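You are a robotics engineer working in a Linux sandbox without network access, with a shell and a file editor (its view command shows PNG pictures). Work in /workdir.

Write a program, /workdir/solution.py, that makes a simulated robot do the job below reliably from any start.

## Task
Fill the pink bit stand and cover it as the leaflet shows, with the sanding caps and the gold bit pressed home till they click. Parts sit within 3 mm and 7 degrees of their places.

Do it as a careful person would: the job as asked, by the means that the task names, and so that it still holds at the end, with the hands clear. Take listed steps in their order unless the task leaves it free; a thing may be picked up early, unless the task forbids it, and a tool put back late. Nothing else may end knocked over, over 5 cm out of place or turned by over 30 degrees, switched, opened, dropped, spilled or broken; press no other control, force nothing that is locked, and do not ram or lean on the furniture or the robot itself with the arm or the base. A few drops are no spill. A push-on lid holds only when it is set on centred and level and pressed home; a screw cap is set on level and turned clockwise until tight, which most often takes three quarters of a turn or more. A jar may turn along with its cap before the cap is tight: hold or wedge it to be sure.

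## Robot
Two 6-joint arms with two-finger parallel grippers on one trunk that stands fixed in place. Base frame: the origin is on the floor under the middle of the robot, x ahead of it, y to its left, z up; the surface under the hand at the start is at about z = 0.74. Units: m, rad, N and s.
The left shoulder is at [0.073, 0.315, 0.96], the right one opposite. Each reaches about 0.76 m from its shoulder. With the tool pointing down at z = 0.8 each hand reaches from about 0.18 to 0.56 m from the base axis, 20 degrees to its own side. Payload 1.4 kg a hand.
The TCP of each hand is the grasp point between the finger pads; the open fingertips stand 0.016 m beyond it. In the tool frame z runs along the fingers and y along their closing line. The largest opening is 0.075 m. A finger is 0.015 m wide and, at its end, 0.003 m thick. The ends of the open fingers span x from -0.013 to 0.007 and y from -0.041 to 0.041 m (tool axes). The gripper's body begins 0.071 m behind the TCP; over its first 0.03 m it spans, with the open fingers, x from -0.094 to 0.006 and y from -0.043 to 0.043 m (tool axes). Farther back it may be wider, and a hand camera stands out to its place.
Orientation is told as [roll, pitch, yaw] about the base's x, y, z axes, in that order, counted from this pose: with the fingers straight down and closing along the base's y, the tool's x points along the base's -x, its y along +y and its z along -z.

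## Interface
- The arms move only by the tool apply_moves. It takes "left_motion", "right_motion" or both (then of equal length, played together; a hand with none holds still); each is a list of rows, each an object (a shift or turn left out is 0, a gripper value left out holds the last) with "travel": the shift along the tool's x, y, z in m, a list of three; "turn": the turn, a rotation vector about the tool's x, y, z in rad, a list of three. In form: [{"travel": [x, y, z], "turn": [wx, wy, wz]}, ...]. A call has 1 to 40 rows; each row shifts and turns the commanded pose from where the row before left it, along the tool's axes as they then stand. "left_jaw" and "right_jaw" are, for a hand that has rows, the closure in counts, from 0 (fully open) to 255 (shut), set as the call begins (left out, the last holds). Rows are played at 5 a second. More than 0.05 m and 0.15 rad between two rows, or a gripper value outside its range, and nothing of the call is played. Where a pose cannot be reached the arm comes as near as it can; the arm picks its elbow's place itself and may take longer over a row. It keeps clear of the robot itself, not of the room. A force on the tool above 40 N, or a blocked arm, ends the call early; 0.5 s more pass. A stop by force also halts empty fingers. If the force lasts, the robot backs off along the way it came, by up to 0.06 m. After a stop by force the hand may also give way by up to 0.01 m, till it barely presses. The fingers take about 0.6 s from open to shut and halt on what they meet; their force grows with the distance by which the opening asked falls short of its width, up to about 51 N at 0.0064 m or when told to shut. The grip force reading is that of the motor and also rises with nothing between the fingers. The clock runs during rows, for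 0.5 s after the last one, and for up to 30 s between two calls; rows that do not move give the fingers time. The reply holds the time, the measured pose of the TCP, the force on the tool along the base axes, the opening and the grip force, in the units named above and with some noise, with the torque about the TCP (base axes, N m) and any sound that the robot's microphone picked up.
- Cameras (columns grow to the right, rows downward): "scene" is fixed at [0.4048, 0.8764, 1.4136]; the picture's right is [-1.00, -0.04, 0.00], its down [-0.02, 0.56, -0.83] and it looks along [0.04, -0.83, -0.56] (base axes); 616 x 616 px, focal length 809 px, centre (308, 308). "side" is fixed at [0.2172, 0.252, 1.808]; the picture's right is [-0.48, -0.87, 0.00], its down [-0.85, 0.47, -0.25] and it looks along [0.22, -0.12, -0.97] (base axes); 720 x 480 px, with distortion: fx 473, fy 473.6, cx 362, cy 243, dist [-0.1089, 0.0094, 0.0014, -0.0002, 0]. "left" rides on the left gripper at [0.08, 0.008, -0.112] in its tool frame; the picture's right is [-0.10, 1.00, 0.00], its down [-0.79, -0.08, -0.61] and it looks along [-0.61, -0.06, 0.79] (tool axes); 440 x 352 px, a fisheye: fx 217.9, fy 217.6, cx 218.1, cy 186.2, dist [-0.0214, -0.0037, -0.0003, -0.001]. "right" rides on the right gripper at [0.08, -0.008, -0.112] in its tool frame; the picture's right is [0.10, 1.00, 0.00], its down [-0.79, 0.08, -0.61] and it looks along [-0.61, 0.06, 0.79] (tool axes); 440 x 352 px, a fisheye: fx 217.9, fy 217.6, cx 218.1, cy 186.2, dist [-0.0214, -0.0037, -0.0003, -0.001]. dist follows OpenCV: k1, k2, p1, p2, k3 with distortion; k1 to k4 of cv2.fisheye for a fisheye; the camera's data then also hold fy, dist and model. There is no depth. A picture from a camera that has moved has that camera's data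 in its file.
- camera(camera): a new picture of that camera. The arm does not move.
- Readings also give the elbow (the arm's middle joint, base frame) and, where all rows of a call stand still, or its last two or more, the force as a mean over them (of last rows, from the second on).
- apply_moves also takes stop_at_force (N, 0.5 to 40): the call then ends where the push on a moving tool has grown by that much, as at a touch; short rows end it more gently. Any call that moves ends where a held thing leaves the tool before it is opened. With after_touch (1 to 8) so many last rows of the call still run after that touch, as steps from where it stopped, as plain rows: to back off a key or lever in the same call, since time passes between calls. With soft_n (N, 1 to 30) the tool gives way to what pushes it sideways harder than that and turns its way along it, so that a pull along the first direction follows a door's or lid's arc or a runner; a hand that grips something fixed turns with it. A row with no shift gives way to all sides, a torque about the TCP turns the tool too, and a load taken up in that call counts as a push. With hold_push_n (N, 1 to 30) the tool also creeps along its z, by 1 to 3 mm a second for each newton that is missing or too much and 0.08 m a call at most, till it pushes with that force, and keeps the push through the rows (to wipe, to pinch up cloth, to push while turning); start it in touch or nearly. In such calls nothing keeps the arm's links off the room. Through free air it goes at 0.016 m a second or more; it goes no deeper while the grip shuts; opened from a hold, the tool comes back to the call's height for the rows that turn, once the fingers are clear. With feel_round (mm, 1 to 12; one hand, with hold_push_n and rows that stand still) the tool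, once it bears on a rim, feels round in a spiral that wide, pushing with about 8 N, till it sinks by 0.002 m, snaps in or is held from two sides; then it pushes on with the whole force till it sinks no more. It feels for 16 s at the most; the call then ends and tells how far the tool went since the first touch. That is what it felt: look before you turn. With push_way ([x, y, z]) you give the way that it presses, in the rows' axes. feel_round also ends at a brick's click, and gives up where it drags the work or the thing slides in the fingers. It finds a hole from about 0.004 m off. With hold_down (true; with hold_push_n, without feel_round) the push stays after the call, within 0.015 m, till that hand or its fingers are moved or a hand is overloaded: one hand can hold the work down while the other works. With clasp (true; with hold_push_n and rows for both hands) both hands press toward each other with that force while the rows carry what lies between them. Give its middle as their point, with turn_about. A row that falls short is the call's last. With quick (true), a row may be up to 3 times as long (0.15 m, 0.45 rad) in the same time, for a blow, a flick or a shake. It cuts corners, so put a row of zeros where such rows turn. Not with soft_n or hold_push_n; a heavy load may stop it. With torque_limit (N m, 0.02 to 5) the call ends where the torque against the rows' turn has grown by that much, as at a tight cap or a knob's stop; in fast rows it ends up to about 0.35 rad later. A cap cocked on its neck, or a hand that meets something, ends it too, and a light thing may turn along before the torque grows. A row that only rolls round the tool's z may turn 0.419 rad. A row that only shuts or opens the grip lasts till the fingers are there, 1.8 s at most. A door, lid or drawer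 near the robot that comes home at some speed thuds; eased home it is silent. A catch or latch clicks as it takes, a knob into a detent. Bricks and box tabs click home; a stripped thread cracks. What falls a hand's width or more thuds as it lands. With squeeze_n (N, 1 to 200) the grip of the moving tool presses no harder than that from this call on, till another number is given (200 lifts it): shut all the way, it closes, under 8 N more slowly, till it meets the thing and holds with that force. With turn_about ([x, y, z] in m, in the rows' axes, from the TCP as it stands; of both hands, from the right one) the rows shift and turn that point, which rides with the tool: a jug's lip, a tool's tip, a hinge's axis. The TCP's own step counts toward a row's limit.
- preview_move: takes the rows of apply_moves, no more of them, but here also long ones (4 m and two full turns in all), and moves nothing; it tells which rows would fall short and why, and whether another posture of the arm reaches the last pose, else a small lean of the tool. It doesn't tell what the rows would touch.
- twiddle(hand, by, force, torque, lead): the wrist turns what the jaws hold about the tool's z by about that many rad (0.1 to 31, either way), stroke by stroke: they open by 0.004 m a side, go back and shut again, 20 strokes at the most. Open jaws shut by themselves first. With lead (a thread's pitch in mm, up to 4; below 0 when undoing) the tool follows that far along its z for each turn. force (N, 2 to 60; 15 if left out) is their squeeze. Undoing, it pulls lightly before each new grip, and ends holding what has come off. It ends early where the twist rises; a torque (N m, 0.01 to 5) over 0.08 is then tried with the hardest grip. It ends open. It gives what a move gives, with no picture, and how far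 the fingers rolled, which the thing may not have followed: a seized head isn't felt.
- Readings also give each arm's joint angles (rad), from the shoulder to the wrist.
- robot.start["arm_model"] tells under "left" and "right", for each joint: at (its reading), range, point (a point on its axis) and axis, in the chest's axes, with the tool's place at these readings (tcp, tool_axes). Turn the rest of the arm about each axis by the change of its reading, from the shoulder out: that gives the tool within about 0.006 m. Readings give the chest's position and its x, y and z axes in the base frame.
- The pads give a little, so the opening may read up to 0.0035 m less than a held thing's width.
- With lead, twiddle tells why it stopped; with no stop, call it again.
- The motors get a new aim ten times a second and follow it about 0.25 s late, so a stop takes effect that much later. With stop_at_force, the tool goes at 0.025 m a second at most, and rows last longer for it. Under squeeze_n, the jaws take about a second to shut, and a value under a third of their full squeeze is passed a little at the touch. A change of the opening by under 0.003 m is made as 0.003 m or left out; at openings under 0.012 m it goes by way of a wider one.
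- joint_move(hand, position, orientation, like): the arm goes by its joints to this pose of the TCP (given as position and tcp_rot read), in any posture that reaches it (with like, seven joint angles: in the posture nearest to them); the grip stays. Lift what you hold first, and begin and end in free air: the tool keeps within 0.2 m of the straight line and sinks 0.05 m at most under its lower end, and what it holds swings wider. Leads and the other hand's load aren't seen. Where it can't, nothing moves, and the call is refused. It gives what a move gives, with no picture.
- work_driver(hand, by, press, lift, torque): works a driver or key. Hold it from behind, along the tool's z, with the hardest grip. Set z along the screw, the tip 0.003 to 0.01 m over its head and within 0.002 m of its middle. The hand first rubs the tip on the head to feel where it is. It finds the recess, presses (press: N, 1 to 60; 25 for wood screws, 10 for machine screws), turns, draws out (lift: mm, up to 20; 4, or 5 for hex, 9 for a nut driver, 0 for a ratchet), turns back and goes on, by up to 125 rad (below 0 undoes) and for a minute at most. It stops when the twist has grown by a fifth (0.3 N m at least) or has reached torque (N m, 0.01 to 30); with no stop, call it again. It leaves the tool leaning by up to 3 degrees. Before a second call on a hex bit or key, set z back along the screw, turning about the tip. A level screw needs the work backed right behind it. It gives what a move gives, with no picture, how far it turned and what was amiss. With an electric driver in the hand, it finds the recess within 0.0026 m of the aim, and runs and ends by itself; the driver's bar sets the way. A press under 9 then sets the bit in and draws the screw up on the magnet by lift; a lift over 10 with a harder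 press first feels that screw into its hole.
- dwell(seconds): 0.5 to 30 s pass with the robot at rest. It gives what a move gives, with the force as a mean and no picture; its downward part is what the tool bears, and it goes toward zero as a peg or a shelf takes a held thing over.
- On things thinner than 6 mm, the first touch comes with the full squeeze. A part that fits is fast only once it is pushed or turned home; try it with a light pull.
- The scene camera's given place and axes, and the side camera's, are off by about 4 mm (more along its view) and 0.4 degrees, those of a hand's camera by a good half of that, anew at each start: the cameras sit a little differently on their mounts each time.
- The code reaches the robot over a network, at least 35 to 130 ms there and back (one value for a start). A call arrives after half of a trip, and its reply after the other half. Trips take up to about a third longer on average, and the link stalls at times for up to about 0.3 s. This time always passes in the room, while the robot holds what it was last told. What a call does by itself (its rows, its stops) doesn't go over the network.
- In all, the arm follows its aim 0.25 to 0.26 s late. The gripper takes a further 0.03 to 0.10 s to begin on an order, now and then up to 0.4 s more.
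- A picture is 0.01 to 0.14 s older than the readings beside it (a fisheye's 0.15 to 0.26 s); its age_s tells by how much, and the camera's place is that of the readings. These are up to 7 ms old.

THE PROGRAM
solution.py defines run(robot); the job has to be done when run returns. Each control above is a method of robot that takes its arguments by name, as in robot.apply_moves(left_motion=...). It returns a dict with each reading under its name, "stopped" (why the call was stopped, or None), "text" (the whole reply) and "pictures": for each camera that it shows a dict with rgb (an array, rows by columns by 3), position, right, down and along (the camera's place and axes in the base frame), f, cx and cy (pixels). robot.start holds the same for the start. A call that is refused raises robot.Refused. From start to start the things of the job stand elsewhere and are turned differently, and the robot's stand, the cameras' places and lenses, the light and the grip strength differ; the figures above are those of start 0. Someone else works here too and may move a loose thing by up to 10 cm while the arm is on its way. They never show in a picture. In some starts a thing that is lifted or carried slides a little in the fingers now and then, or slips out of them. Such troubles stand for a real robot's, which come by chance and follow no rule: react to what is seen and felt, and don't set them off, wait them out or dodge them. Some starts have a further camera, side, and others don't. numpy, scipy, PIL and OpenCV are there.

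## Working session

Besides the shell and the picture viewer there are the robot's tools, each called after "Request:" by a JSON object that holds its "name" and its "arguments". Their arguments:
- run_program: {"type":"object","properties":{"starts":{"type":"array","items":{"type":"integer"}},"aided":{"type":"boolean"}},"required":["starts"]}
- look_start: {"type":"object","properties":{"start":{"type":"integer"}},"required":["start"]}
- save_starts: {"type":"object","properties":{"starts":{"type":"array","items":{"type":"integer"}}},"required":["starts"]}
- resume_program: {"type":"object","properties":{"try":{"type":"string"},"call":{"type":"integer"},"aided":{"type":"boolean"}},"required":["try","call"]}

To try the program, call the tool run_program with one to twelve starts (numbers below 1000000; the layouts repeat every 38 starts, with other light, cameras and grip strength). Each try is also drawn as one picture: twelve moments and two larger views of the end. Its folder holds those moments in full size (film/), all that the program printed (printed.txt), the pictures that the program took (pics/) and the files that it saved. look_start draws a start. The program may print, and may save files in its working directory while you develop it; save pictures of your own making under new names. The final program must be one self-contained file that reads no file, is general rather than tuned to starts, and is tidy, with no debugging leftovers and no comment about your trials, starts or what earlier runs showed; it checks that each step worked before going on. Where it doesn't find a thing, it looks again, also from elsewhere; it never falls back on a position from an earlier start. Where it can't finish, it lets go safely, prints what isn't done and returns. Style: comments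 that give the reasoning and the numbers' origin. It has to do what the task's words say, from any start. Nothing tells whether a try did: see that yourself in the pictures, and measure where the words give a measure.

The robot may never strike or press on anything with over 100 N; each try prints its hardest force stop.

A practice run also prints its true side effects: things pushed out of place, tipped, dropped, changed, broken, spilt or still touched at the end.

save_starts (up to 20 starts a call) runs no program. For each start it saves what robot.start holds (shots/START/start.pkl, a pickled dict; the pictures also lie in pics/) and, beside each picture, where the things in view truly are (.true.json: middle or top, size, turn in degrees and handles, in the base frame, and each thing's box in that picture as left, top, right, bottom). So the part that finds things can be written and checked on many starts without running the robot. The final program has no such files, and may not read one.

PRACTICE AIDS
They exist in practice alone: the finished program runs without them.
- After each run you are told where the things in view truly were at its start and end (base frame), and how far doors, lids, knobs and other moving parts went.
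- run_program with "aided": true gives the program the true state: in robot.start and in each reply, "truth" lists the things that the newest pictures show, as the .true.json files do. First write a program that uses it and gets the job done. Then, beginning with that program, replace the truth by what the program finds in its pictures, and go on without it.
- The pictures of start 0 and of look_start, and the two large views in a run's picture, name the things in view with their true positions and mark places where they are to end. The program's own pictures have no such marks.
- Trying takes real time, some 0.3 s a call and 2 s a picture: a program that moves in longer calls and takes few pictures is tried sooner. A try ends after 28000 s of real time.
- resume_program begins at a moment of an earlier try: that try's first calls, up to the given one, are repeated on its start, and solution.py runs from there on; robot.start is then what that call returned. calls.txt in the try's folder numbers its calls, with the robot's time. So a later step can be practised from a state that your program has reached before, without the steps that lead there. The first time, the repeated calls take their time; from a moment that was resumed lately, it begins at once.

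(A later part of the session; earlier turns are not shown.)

```bash
cd /workdir; cat src/c_marks.py src/d_track.py src/e_room.py
```

```text
from b_arm import *


# ---------------------------------------------------------------- the landmarks
# Sizes are measured from pictures, in frames under the middle of each block, plate or cover.

STAND_TOP = 20 * MM
STAND_BOXES = [Box((-0.1035, -0.0423, 0), (0.152, 0.0423, 0.0077), "stand"),
               Box((-0.094, -0.0335, 0), (0.094, 0.0335, 0.019), "stand")]       # under its chamfer
CUP = np.array([0.125, 0, 0.050])            # middle of the cup's rim
CUP_BOX = Box((0.110, -0.015, 0), (0.140, 0.015, 0.050), "stand")
STAND_COLOUR = np.array([120.0, 88.0, 96.0])
# The leaflet's plan: for each bit its hole (mm), and the radius and colour of the ring round it.
RINGS = {"orange": (-75, 16, 7.6, (180, 96, 58)), "blue": (-45, 16, 7.6, (61, 74, 139)),
         "green": (-15, 16, 7.6, (70, 112, 73)), "yellow": (15, 16, 7.6, (180, 153, 73)),
         "pink": (45, 16, 7.6, (183, 113, 141)), "white": (75, 16, 7.6, (189, 178, 181)),
         "small mandrel": (-60, -16, 6.1, (102, 67, 57)), "medium mandrel": (-30, -16, 7.3, (102, 67, 57)),
         "large mandrel": (0, -16, 8.7, (102, 67, 57)), "purple": (30, -16, 7.6, (86, 53, 107)),
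         "red": (60, -16, 7.6, (137, 50, 54))}
HOLES = {name: np.array([x * MM, y * MM, STAND_TOP]) for name, (x, y, _, _) in RINGS.items()}

TRAY_TOP = 20 * MM
LEDGE = 6 * MM
TRAY_BOXES = [Box((-0.0858, -0.0668, 0), (0.0662, 0.0668, 0.0055), "tray"),
              Box((-0.049, -0.0666, 0), (0.049, 0.0666, 0.0206), "tray")]
TRAY_COLOUR = np.array([68.0, 77.0, 84.0])
TRAY_HOLES = grid(np.arange(-1, 2) * 0.032, np.arange(-1.5, 2) * 0.032, TRAY_TOP).reshape(-1, 3)
HOLE_DEPTH = 14 * MM                       # in both

PLATE_BOX = Box((-0.075, -0.105, 0), (0.075, 0.105, 0.006), "tray")
HOLDER = np.array([0.050, 0.061, 0.006])     # where the handpiece's foot stands on the plate
HOLDER_BOX = Box(HOLDER - (0.015, 0.015, 0), HOLDER + (0.015, 0.015, 0.032), "tray")

COVER_BOX = Box((-0.097, -0.036, 0), (0.097, 0.036, 0.059))
KNOB_BOX = Box((-0.009, -0.009, 0.059), (0.009, 0.009, 0.075))
COVER_RIMS = [(0.0955, 0.0346, 0.0015), (0.0952, 0.0344, 0.0575)]      # the purple frames' centre lines
PURPLE = unit([0.5, -1, 0.5])              # colour weights that see those, and neither wood nor plate
LIGHT = unit(np.ones(3))                   # colour weights that see brightness


def tint(colour, against):
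    """Weights that see a colour but give zero for another one in any light or shade."""
    b = unit(against)
    return unit(colour - (colour @ b) * b)


class Edges:
    """Points on the edges of a thing: place, tangent, outward direction, the colour weights under
    which the picture gets darker on the way out, and the number of the edge that each is on."""

    def __init__(self, point, tangent, outward, weight, group=0):
        self.point = np.reshape(point, (-1, 3))
        self.tangent, self.outward, self.weight = (
            np.broadcast_to(a, self.point.shape) for a in (tangent, outward, weight))
        self.group = np.broadcast_to(group, len(self.point))

    def fields(self):
        return self.point, self.tangent, self.outward, self.weight, self.group

    def only(self, keep):
        return Edges(*(a[keep] for a in self.fields()))

    @staticmethod
    def join(many):
        *fields, _ = (np.concatenate(a) for a in zip(*(e.fields() for e in many)))
        first = np.cumsum([0] + [e.group.max(initial=0) + 1 for e in many])
        return Edges(*fields, np.concatenate([e.group + n for e, n in zip(many, first)]))

    def in_picture(self, view):
        """Pixel positions and outward unit normals."""
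        uv = view.project(self.point)
        t = unit(view.project(self.point + MM * self.tangent) - uv)
        n = np.stack([t[:, 1], -t[:, 0]], 1)
        out = view.project(self.point + MM * self.outward) - uv
        return uv, n * np.where(np.sum(n * out, 1) < 0, -1, 1)[:, None]


def ring_edges(centre, radius, weight, n=14):
    c = circle(n)
    return Edges(centre + radius * c, cross(UP, c), c, weight)


def outline(boxes, eye, weight, feet=True, step=5 * MM):
    """Edges along which boxes (in their common frame, as is the eye) stand out against the table."""
    found = []
    for box in boxes:
        for a, b in ((0, 1), (1, 0)):
            for side, bound in ((-1, box.low), (1, box.high)):
                facing = (eye[a] - bound[a]) * side > 0
                if facing and not feet:
                    continue
                p = np.zeros((int((box.high[b] - box.low[b]) / step), 3))
                p[:, a], p[:, 2] = bound[a], box.low[2] if facing else box.high[2]
                p[:, b] = np.linspace(box.low[b] + 3 * MM, box.high[b] - 3 * MM, len(p))
                found.append(Edges(p, np.eye(3)[b], side * np.eye(3)[a], weight))
    edges = Edges.join(found)
    beside = edges.point + 1.5 * MM * edges.outward
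    return edges.only(np.all([box.entry(eye, beside) == np.inf for box in boxes], 0))


def stand_edges(eye):
    rings = Edges.join([ring_edges(HOLES[name], r * MM, tint(np.array(c, float), STAND_COLOUR))
                        for name, (_, _, r, c) in RINGS.items()])
    # The polished sides mirror the table, so only top edges serve.
    rim = outline(STAND_BOXES, eye, -tint(WOOD, STAND_COLOUR), feet=False, step=8 * MM)
    edges = Edges.join([rings, rim])
    return edges.only(CUP_BOX.entry(eye, edges.point) == np.inf)


def tray_edges(eye):
    holes = [ring_edges(hole, 2.7 * MM, -LIGHT, 6) for hole in TRAY_HOLES]
    return Edges.join(holes + [outline(TRAY_BOXES, eye, -tint(WOOD, TRAY_COLOUR))])


def plate_edges(eye):
    return outline([PLATE_BOX], eye, -tint(WOOD, TRAY_COLOUR), step=6 * MM)


def cover_edges(eye):
    """Both sides of each bar of the two frames; the clear walls hide none of them."""
    bars = []
    for x, y, z in COVER_RIMS:
        corners = np.array([(x, y, z), (-x, y, z), (-x, -y, z), (x, -y, z)])
        for a, b in zip(corners, np.roll(corners, 1, 0)):
            p = a + np.linspace(0.06, 0.94, int(norm(b - a) / 0.012) + 2)[:, None] * (b - a)
            sideways = unit(cross(b - a, p - eye))
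            bars += [Edges(p + side * 2.1 * MM * sideways, unit(b - a), side * sideways, PURPLE) for side in (-1, 1)]
    return Edges.join(bars)


def finger_edges():
    """Outline of the wide open fingers (tool frame), as the hand's own camera sees it. The corners
    (mm; y from the pad outward) are a mean over pictures with many different mounts."""
    inner = [(-8.5, 0, 10), (-15.5, 0.3, 4), (-22.7, 0.7, -4), (-29.2, 1, -12), (-37.4, 1.5, -22), (-46.7, 2, -33)]
    outer = [(6.2, 3.1, 12), (6.3, 4.6, 4), (6.3, 6, -4), (6.3, 7.3, -12), (6.4, 12.2, -24), (6.4, 18.8, -40)]
    tip = [(4.9, 0.6, 16.3), (4.9, 1, 16.3)]
    edges = []
    for side in (-1, 1):
        for corners, outward in ((inner, -EY), (outer, EY), (tip, UP)):
            p = (np.array(corners) * MM + EY * WIDE_OPEN / 2) * (1, side, 1)
            edges += [Edges(p[:-1] + t * np.diff(p, axis=0), unit(np.diff(p, axis=0)), outward * (1, side, 1), -LIGHT)
                      for t in (1 / 6, 1 / 2, 5 / 6)]
    return Edges(*Edges.join(edges).fields()[:4])        # one outline: all of it blurs alike


def edge_strengths(view, uv, normal, weight, offsets):
    """Fall of the weighted colour, per pixel, at offsets along the normals."""
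    along = np.stack([-normal[:, 1], normal[:, 0]], 1)
    step = offsets[1] - offsets[0]
    pad = int(np.ceil(2.4 / step))
    u = offsets[0] + step * np.arange(-pad, len(offsets) + pad)
    line = uv[:, None] + u[None, :, None] * normal[:, None]
    colours = sum(view.read(line + k * along[:, None]) for k in (-0.8, 0, 0.8)) / 3
    profile = np.einsum("nuc,nc->nu", colours, weight)
    x = step * np.arange(-pad, pad + 1)
    kernel = -x * np.exp(-x * x / (2 * 0.8 ** 2))
    kernel /= np.sum(-x * kernel)
    return np.lib.stride_tricks.sliding_window_view(profile, len(x), 1) @ kernel


def strongest(strength, offsets):
    """Place and height of each row's peak, and whether it lies inside the row."""
    i = strength.argmax(1)
    inside = (i > 0) & (i < len(offsets) - 1)
    i = np.clip(i, 1, len(offsets) - 2)
    a, b, c = (strength[np.arange(len(i)), i + k] for k in (-1, 0, 1))
    fine = np.clip(0.5 * (a - c) / np.minimum(a - 2 * b + c, -1e-6), -1, 1)
    return offsets[i] + fine * (offsets[1] - offsets[0]), b, inside


def find_edges(view, edges, reach):
    """Where the edges really show, within reach pixels: (which, pixel, normal, trust)."""
    uv, normal = edges.in_picture(view)
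    offsets = np.arange(-reach, reach + 0.1, 0.5)
    place, height, inside = strongest(edge_strengths(view, uv, normal, edges.weight, offsets), offsets)
    uv = uv + place[:, None] * normal
    ok = inside & (height > 1.5) & view.shows(uv + 2 * normal) & view.shows(uv - 2 * normal)
    return ok, uv[ok], normal[ok], np.minimum(height[ok] / 6, 1)


def pixel_slopes(view, points, normal):
    """Change of the pixel along each normal for each of the six small motions of the points' frame."""
    uv = view.project(points)
    g = np.stack([np.sum((view.project(points + 1e-4 * e) - uv) * normal, 1) / 1e-4 for e in np.eye(3)], 1)
    return np.hstack([g, cross(points, g)])


def best_shift(view, edges, reach):
    """The shift in the picture, up to reach pixels, that puts most of the edges on real ones, and
    its votes."""
    if "slopes" not in view.shared:
        soft = cv2.GaussianBlur(view.rgb, (0, 0), 1.3)
        view.shared["slopes"] = np.concatenate([cv2.Sobel(soft, -1, 1, 0), cv2.Sobel(soft, -1, 0, 1)], 2) / 8
    pad = 2 * reach
    slopes = cv2.copyMakeBorder(view.shared["slopes"] * view.free[..., None], *[pad] * 4, cv2.BORDER_CONSTANT)
    uv, normal = edges.in_picture(view)
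    weight = -(normal[:, :, None] * edges.weight[:, None, :]).reshape(-1, 6).astype(np.float32)
    votes = np.zeros((pad + 1, pad + 1), np.float32)
    for (u, v), w in zip(np.round(uv).astype(int) + reach, weight):
        patch = slopes[max(v, 0):v + pad + 1, max(u, 0):u + pad + 1]
        if patch.shape[:2] == votes.shape:
            votes += np.clip(patch @ w, -2, 4)
    return np.array(np.unravel_index(votes.argmax(), votes.shape)[::-1]) - reach, votes.max()


def register(view, edges, spread, first=np.zeros(6), reach=4):
    """Fit a body to its edges in one picture, whose pose is given in the body's frame. spread is the
    covariance of the body's six small motions, first a guess of them. Returns the motion, its new
    covariance and the number of edge points that agree."""
    # More unknowns take up what points have in common: blur and shadows move a whole edge by some
    # 0.5 px, and the errors of model and lens move the whole picture by some 0.15 px.
    groups = edges.group.max() + 1
    prior = np.diag(1 / np.array([1] * 6 + [0.15] * 2 + [0.5] * groups) ** 2)
    prior[:6, :6] = np.linalg.inv(spread)
    x = np.r_[first, np.zeros(2 + groups)]
    for width in (reach, max(reach / 2, 2.5), 2.5):
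        ok, uv, normal, trust = find_edges(view.seen_from(nudge(x[:6])), edges, width)
        points, member = edges.point[ok], np.eye(groups)[edges.group[ok]]
        for tolerance in np.geomspace(width / 2, max(width / 6, 0.8), 3):
            local = view.seen_from(nudge(x[:6]))
            J = np.hstack([pixel_slopes(local, points, normal), normal, member])
            miss = np.sum((uv - local.project(points)) * normal, 1)
            left = miss - J[:, 6:] @ x[6:]
            w = trust / (1 + (left / tolerance) ** 2) / (1 + (miss / (2 * tolerance)) ** 2) ** 2 / 0.6 ** 2
            H = prior + J.T @ (J * w[:, None])
            x += np.linalg.solve(H, J.T @ (w * left) - prior @ x)
    return nudge(x[:6]), np.linalg.inv(H)[:6, :6], np.sum(trust * (np.abs(miss) < 1.2))


def stand_likeness(c):
    """Of all large things only the stand has less green than both red and blue."""
    return (c[..., 2] > 0.97 * c[..., 1]) & (c[..., 0] > 1.15 * c[..., 1])


def tray_likeness(c):
    return (c[..., 2] > 1.05 * c[..., 0]) & (c[..., 1] > c[..., 0]) & (c[..., 1] < 130)


def filled(d):
    """Template of a footprint with a bare band round it, by the distance from its outline."""
    return (d < 0) * 1.0 - 0.5 * ((d > 0.008) & (d < 0.02))


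def find_shape(view, image, height, box, template, yaws, ys):
    """Best place for a box's outline in an image of votes, taken to lie at a height: (score, frame)."""
    step = 4 * MM
    xs, ys = np.arange(0.15, 0.8, step), np.arange(*ys, step)
    uv = view.project(grid(xs, ys, TABLE + height))
    votes = view.read(uv, image.astype(np.float32)) * view.shows(uv)
    cells = grid(np.arange(-42, 43) * step, np.arange(-42, 43) * step, 0)
    prism = Box(box.low - UP, box.high + UP)
    best = (-np.inf, None)
    for yaw in yaws:
        kernel = template(prism.distance(cells @ rot(UP * yaw))).astype(np.float32)
        score = cv2.filter2D(votes, -1, kernel / np.abs(kernel).sum(), borderType=cv2.BORDER_CONSTANT)
        i, j = np.unravel_index(score.argmax(), score.shape)
        if score[i, j] > best[0]:
            best = score[i, j], flat_frame(xs[i], ys[j], yaw)
    return best


def stand_guesses(view):
    """The footprint alone does not tell which end has the cup, so both ways are offered."""
    votes = 2.0 * stand_likeness(view.rgb) - 1
    score, M = find_shape(view, votes, 0.012, STAND_BOXES[0], filled, np.arange(0, 180, 3) * DEG, (-0.4, 0.35))
    middle = (STAND_BOXES[0].low[0] + STAND_BOXES[0].high[0]) / 2
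    return [M, M @ frame(rot(UP * np.pi), (2 * middle, 0, 0))] if score > 0.3 else []


def tray_guesses(view):
    """The tray stands square to the table, on the robot's left; the like plate on the right is not it."""
    votes = 2.0 * tray_likeness(view.rgb) - 1
    score, M = find_shape(view, votes, 0.012, TRAY_BOXES[0], filled, np.arange(-12, 13, 3) * DEG, (-0.05, 0.5))
    return [M] if score > 0.3 else []


def plate_guesses(view):
    """Part of the plate is seen through the cover, which makes it redder but leaves it dark."""
    c = view.rgb
    votes = 2.0 * ((c[..., 2] > 0.95 * c[..., 0]) & (c[..., 1] < 130)) - 1
    score, M = find_shape(view, votes, 0.006, PLATE_BOX, filled, np.arange(-24, 25, 3) * DEG, (-0.6, 0.0))
    return [M] if score > 0.3 else []


def cover_guesses(view):
    """The upper frame is the brighter and more often in sight; the cover may lean on the plate's edge."""
    purple = cv2.GaussianBlur(view.rgb @ PURPLE.astype(np.float32), (0, 0), 1)
    votes = np.clip(cv2.morphologyEx(purple, cv2.MORPH_TOPHAT, np.ones((7, 7))) / 10, 0, 1)
    score, M = find_shape(view, cv2.GaussianBlur(votes, (0, 0), 1.5), 0.062, COVER_BOX,
                          lambda d: (np.abs(d + MM) < 3 * MM) * 1.0, np.arange(0, 180, 3) * DEG, (-0.62, 0.35))
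    return [shifted(M, UP * 4 * MM)] if score > 0.15 else []
from c_marks import *


# ---------------------------------------------------------------- calibration on the job
# The motors' readings miss the fingertips by more than a hole is wide, and differently in each
# posture. So every picture of a hand is matched to the stand, the tray and the hand's own fingers,
# and one Kalman filter learns from that where the landmarks are and how each arm is truly built.

SLACK = 1.2e-3                     # rad of play in each joint ...
SLACK_TRAVEL = 0.15                # ... which is new after the joint has turned this far
LANDMARKS = {"tray": (tray_edges, tray_guesses), "stand": (stand_edges, stand_guesses),
             "plate": (plate_edges, plate_guesses), "cover": (cover_edges, cover_guesses)}
ON_TABLE = np.array([0, 0, 0.3 * MM, 2e-3, 2e-3, 0])      # a landmark lies flat, but for this
PROPPED = np.array([0, 0, 3 * MM, 0.06, 0.03, 0])         # the cover need not
SHOVED = np.array([0.01, 0.01, 0, 0, 0, 0.08])            # how well a footprint gives its place


class Tracker:
    ARM = {"left": 0, "right": 54}        # 48 errors of the build, then the 6 joints' play
    BODY = {name: 108 + 6 * k for k, name in enumerate(LANDMARKS)}

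    def __init__(self):
        self.arms = {hand: Arm(hand) for hand in HANDS}
        self.anchor = {}                  # for each landmark found, the frame its motion counts from
        # The sizes are those that the robot's description gives: millimetres and some degrees.
        build = np.tile([3 * MM] * 3 + [0.015] * 3, (8, 1))
        build[0] = 0.02
        build[range(6), 3 + np.array(JOINT_AXES)] = 0.05
        build[7] = [2.2 * MM] * 3 + [4e-3] * 3
        arm = np.r_[build.ravel(), [SLACK] * 6]
        self.P = np.diag(np.r_[arm, arm, np.zeros(6 * len(LANDMARKS))] ** 2)
        self.x = np.zeros(len(self.P))

    def body(self, name):
        i = self.BODY[name]
        return self.anchor[name] @ nudge(self.x[i:i + 6])

    def camera(self, hand, q):
        return self.arms[hand].pose(q) @ self.arms[hand].true_mount

    def apply(self, step):
        self.x += step
        for hand, i in self.ARM.items():
            errors = self.x[i:i + 48].reshape(8, 6).copy()
            errors[range(6), 3 + np.array(JOINT_AXES)] += self.x[i + 48:i + 54]
            self.arms[hand].set_errors(errors)

    def joints_turned(self, hand, turns):
        at = self.ARM[hand] + 48 + np.arange(6)
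        kept = np.exp(-np.abs(turns) / SLACK_TRAVEL)
        self.P[at] *= kept[:, None]
        self.P[:, at] *= kept
        self.P[at, at] += (1 - kept ** 2) * SLACK ** 2
        self.x[at] *= kept
        self.apply(0)

    def loosen(self, name, spread):
        at = self.BODY[name] + np.arange(6)
        self.P[at, at] += np.square(spread)

    def slopes(self, hand, q, name):
        """A landmark's frame (for None: the hand's own), and how it seems to move for the hand's
        camera with each unknown."""
        arm, i = self.arms[hand], self.ARM[hand]
        frames = arm.chain(q, arm.true_links)
        frames.append(frames[-1] @ arm.true_mount)
        M = self.body(name) if name else frames[6]
        G = np.zeros((6, len(self.x)))
        into = -np.kron(np.eye(2), M[:3, :3].T)
        for k in range(8) if name else [7]:
            G[:, i + 6 * k:i + 6 * k + 6] = into @ twist_slopes(frames[k], M[:3, 3])
        G[:, i + 48:i + 54] = G[:, i + 6 * np.arange(6) + 3 + np.array(JOINT_AXES)]
        if name:
            G[:, self.BODY[name]:self.BODY[name] + 6] = np.eye(6)
        return M, G

    def match(self, view, hand, q, name):
        """Fit a landmark or the fingers: (agreeing edge points, those in view, surprise, the fit)."""
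        M, G = self.slopes(hand, q, name)
        S = G @ self.P @ G.T
        view.pose = self.camera(hand, q)
        local = view.seen_from(M)
        edges = LANDMARKS[name][0](local.eye) if name else finger_edges()
        uv, normal = edges.in_picture(local)
        seen = local.shows(uv)
        if seen.sum() < 25:
            return 0, 0, 0, None
        J = pixel_slopes(local, edges.point[seen], normal[seen])
        doubt = np.sqrt(np.percentile(np.sum(J @ S * J, 1), 90))          # in pixels
        first = np.zeros(6)
        if doubt > 1.5:
            shift, _ = best_shift(local, edges, int(min(3.5 * doubt, 40)))
            first = np.linalg.solve(np.linalg.inv(S) + J.T @ J / 4, J.T @ normal[seen] @ shift / 4)
        motion, spread, agreeing = register(local, edges, S, first, np.clip(2 * doubt, 4, 9))
        surprise = twist(motion) @ np.linalg.solve(S, twist(motion))
        seen = local.shows(local.project(carry(motion, edges.point)))
        return agreeing, seen.sum(), surprise, (inverse(view.pose) @ M @ motion, spread)

    def learn(self, hand, q, name, fit):
        """Move all unknowns so that the body lies before the camera as it was fitted."""
        seen, spread = fit
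        for _ in range(2):
            M, G = self.slopes(hand, q, name)
            S = G @ self.P @ G.T
            gain = np.linalg.solve(S, G @ self.P).T
            self.apply(gain @ twist(inverse(M) @ self.camera(hand, q) @ seen))
        self.P -= gain @ (S - spread) @ gain.T
        self.P = (self.P + self.P.T) / 2

    def place(self, name, M):
        """Start a landmark afresh at a guessed place."""
        at = self.BODY[name] + np.arange(6)
        self.anchor[name] = M
        self.x[at], self.P[at], self.P[:, at] = 0, 0, 0
        self.loosen(name, SHOVED + (PROPPED if name == "cover" else ON_TABLE))

    def explanations(self, view, hand, q, name):
        """Copies of the filter, in growing order of what they suppose has happened."""
        if name in self.anchor:
            yield [copy.deepcopy(self)]
            trial = copy.deepcopy(self)                  # the arm is off more than usual, or a nudge
            at = self.ARM[hand] + 48 + np.arange(6)
            trial.P[at, at] += (5 * SLACK) ** 2
            if name != "tray":
                trial.loosen(name, SHOVED / 4)
            yield [trial]
        view.pose = self.camera(hand, q)                 # not found yet, or carried off
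        guesses = LANDMARKS[name][1](view)
        trials = [copy.deepcopy(self) for _ in guesses]
        for trial, M in zip(trials, guesses):
            trial.place(name, M)
        yield trials

    def follow(self, view, hand, q, name):
        """Learn from one landmark in one picture. Returns whether it showed."""
        for trials in self.explanations(view, hand, q, name):
            fits = [(*trial.match(view, hand, q, name), trial) for trial in trials]
            if not fits:
                break
            agreeing, seen, surprise, fit, trial = max(fits, key=lambda f: f[0])
            if seen < 25:
                break
            afresh = not np.array_equal(trial.anchor[name], self.anchor.get(name))
            # 22 is the 0.1 % point of chi-square with six degrees of freedom.
            if agreeing > max(0.5 * seen, 45 if afresh else 0) and surprise < 22:
                self.anchor, self.x, self.P = trial.anchor, trial.x, trial.P
                self.learn(hand, q, name, fit)
                if afresh and name == "tray":
                    self.tie_world()
                return True
        return False

    def tie_world(self):
        """Let the world's frame be the tray's from now on, so that what has been found stays put
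        while the arms are still being learnt."""
        at = self.BODY["tray"] + np.array([0, 1, 5])
        self.P -= self.P[:, at] @ np.linalg.solve(self.P[np.ix_(at, at)] + 1e-10 * np.eye(3), self.P[at])

    def see_fingers(self, view, hand, q):
        agreeing, seen, _, fit = self.match(view, hand, q, None)
        if agreeing > 0.6 * seen:
            self.learn(hand, q, None, fit)
from d_track import *


# ---------------------------------------------------------------- keeping clear

def tool_axes(azimuth, tilt, roll=0.0):
    """Tool orientations: pointing down, then swung by tilt toward the azimuth with the camera's side
    low (a negative tilt leans back, with the fingers' flare low), then rolled out of that plane."""
    azimuth, tilt, roll = np.broadcast_arrays(azimuth, tilt, roll)
    return spin(2, azimuth) @ spin(0, roll) @ spin(1, -tilt) @ frame(DOWN_POSE)


def placed(turns, points, origin=(0, 0, 0)):
    """Poses with these orientations whose point origin (tool frame) lies at the points."""
    M = np.array(turns)
    M[..., :3, 3] = points - M[..., :3, :3] @ np.asarray(origin, float)
    return M


def inverse_all(poses):
    M = np.zeros_like(poses)
    M[..., :3, :3], M[..., 3, 3] = np.swapaxes(poses[..., :3, :3], -1, -2), 1
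    M[..., :3, 3] = -(poses[..., None, :3, 3] @ poses[..., :3, :3])[..., 0, :]
    return M


def carry_all(poses, points):
    return points @ np.swapaxes(poses[..., :3, :3], -1, -2) + poses[..., None, :3, 3]


def bearing(hand, point):
    """Azimuth of a point from a hand's shoulder."""
    d = point - SHOULDER[hand]
    return np.arctan2(d[1], d[0])


def box_balls(box, step=6 * MM):
    """Points along a box's upper edges, which a flat side of the hand may meet between its own points."""
    (x0, y0, _), (x1, y1, z) = box.low, box.high
    p = [(x, y, z) for x in np.arange(x0, x1, step) for y in (y0, y1)]
    p += [(x, y, z) for y in np.arange(y0, y1, step) for x in (x0, x1)]
    return np.c_[carry(box.M, p), np.zeros(len(p))]


class Room:
    """Obstacles above the table: boxes, and balls as rows of x, y, z and radius."""

    def __init__(self, boxes=(), balls=()):
        self.boxes = list(boxes)
        self.balls = np.concatenate([np.zeros((0, 4)), *balls])

    def near(self, point, reach):
        return Room([box for box in self.boxes if box.distance(point) < reach],
                    [self.balls[norm(self.balls[:, :3] - point) < reach]])

    def distance(self, points):
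        d = np.full(points.shape[:-1], 1.0)
        for box in self.boxes:
            d = np.minimum(d, box.distance(points))
        if len(self.balls):
            d = np.minimum(d, (norm(points[..., None, :] - self.balls[:, :3]) - self.balls[:, 3]).min(-1))
        return d

    def clearance(self, poses, opening, enough=0.03):
        """Least distance of a hand in each pose from the obstacles, counted up to enough."""
        least, opening = np.full(len(poses), enough), np.broadcast_to(opening, len(poses))
        if self.boxes:
            points = carry_all(poses, hand_points(opening))
            tops = [box.corners()[:, 2].max() + enough for box in self.boxes]
            pose, k = np.nonzero(points[..., 2] < max(tops))
            points = points[pose, k]
            for box, top in zip(self.boxes, tops):
                low = points[:, 2] < top
                np.minimum.at(least, pose[low], box.distance(points[low]))
        # Most balls are plainly beyond the fingertips or beside the fingers.
        p = self.balls[:, :3] @ poses[:, :3, :3] - poses[:, None, :3, 3] @ poses[:, :3, :3]
        reach, back = enough + self.balls[:, 3], TIP - p[..., 2]
        pose, k = np.nonzero((back > -reach) & (np.abs(p[..., 1]) < opening[:, None] / 2 + 0.6 * back + 2 * reach))
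        np.minimum.at(least, pose, hand_distance(p[pose, k], opening[pose]) - self.balls[k, 3])
        return least


def height_of_hand(poses, opening):
    """Height of a hand's lowest point over the table."""
    up = poses[:, 2, :3]
    return (up @ SHUT_HAND.T + (up * np.reshape(opening, (-1, 1))) @ HAND_SPREAD.T).min(1) + poses[:, 2, 3] - TABLE


def arm_balls(arm, q):
    """Balls that enclose an arm from its elbow to the fingertips, for many postures."""
    frames = arm.chain(q, arm.true_links)
    elbow, wrist, yaw = (frames[i][..., :3, 3] for i in (2, 3, 4))
    links = np.stack([elbow + t * (wrist - elbow) for t in (0, 0.25, 0.5, 0.75, 1)] + [yaw], -2)
    centres = np.concatenate([links, carry_all(frames[-1], HAND_BALLS[:, :3])], -2)
    radii = np.r_[[0.055] * 6, HAND_BALLS[:, 3]]
    return np.concatenate([centres, np.broadcast_to(radii[:, None], centres.shape[:-1] + (1,))], -1)


def ball_gap(a, b):
    return (norm(a[..., :, None, :3] - b[..., None, :, :3]) - a[..., :, None, 3] - b[..., None, :, 3]).min((-1, -2))
```

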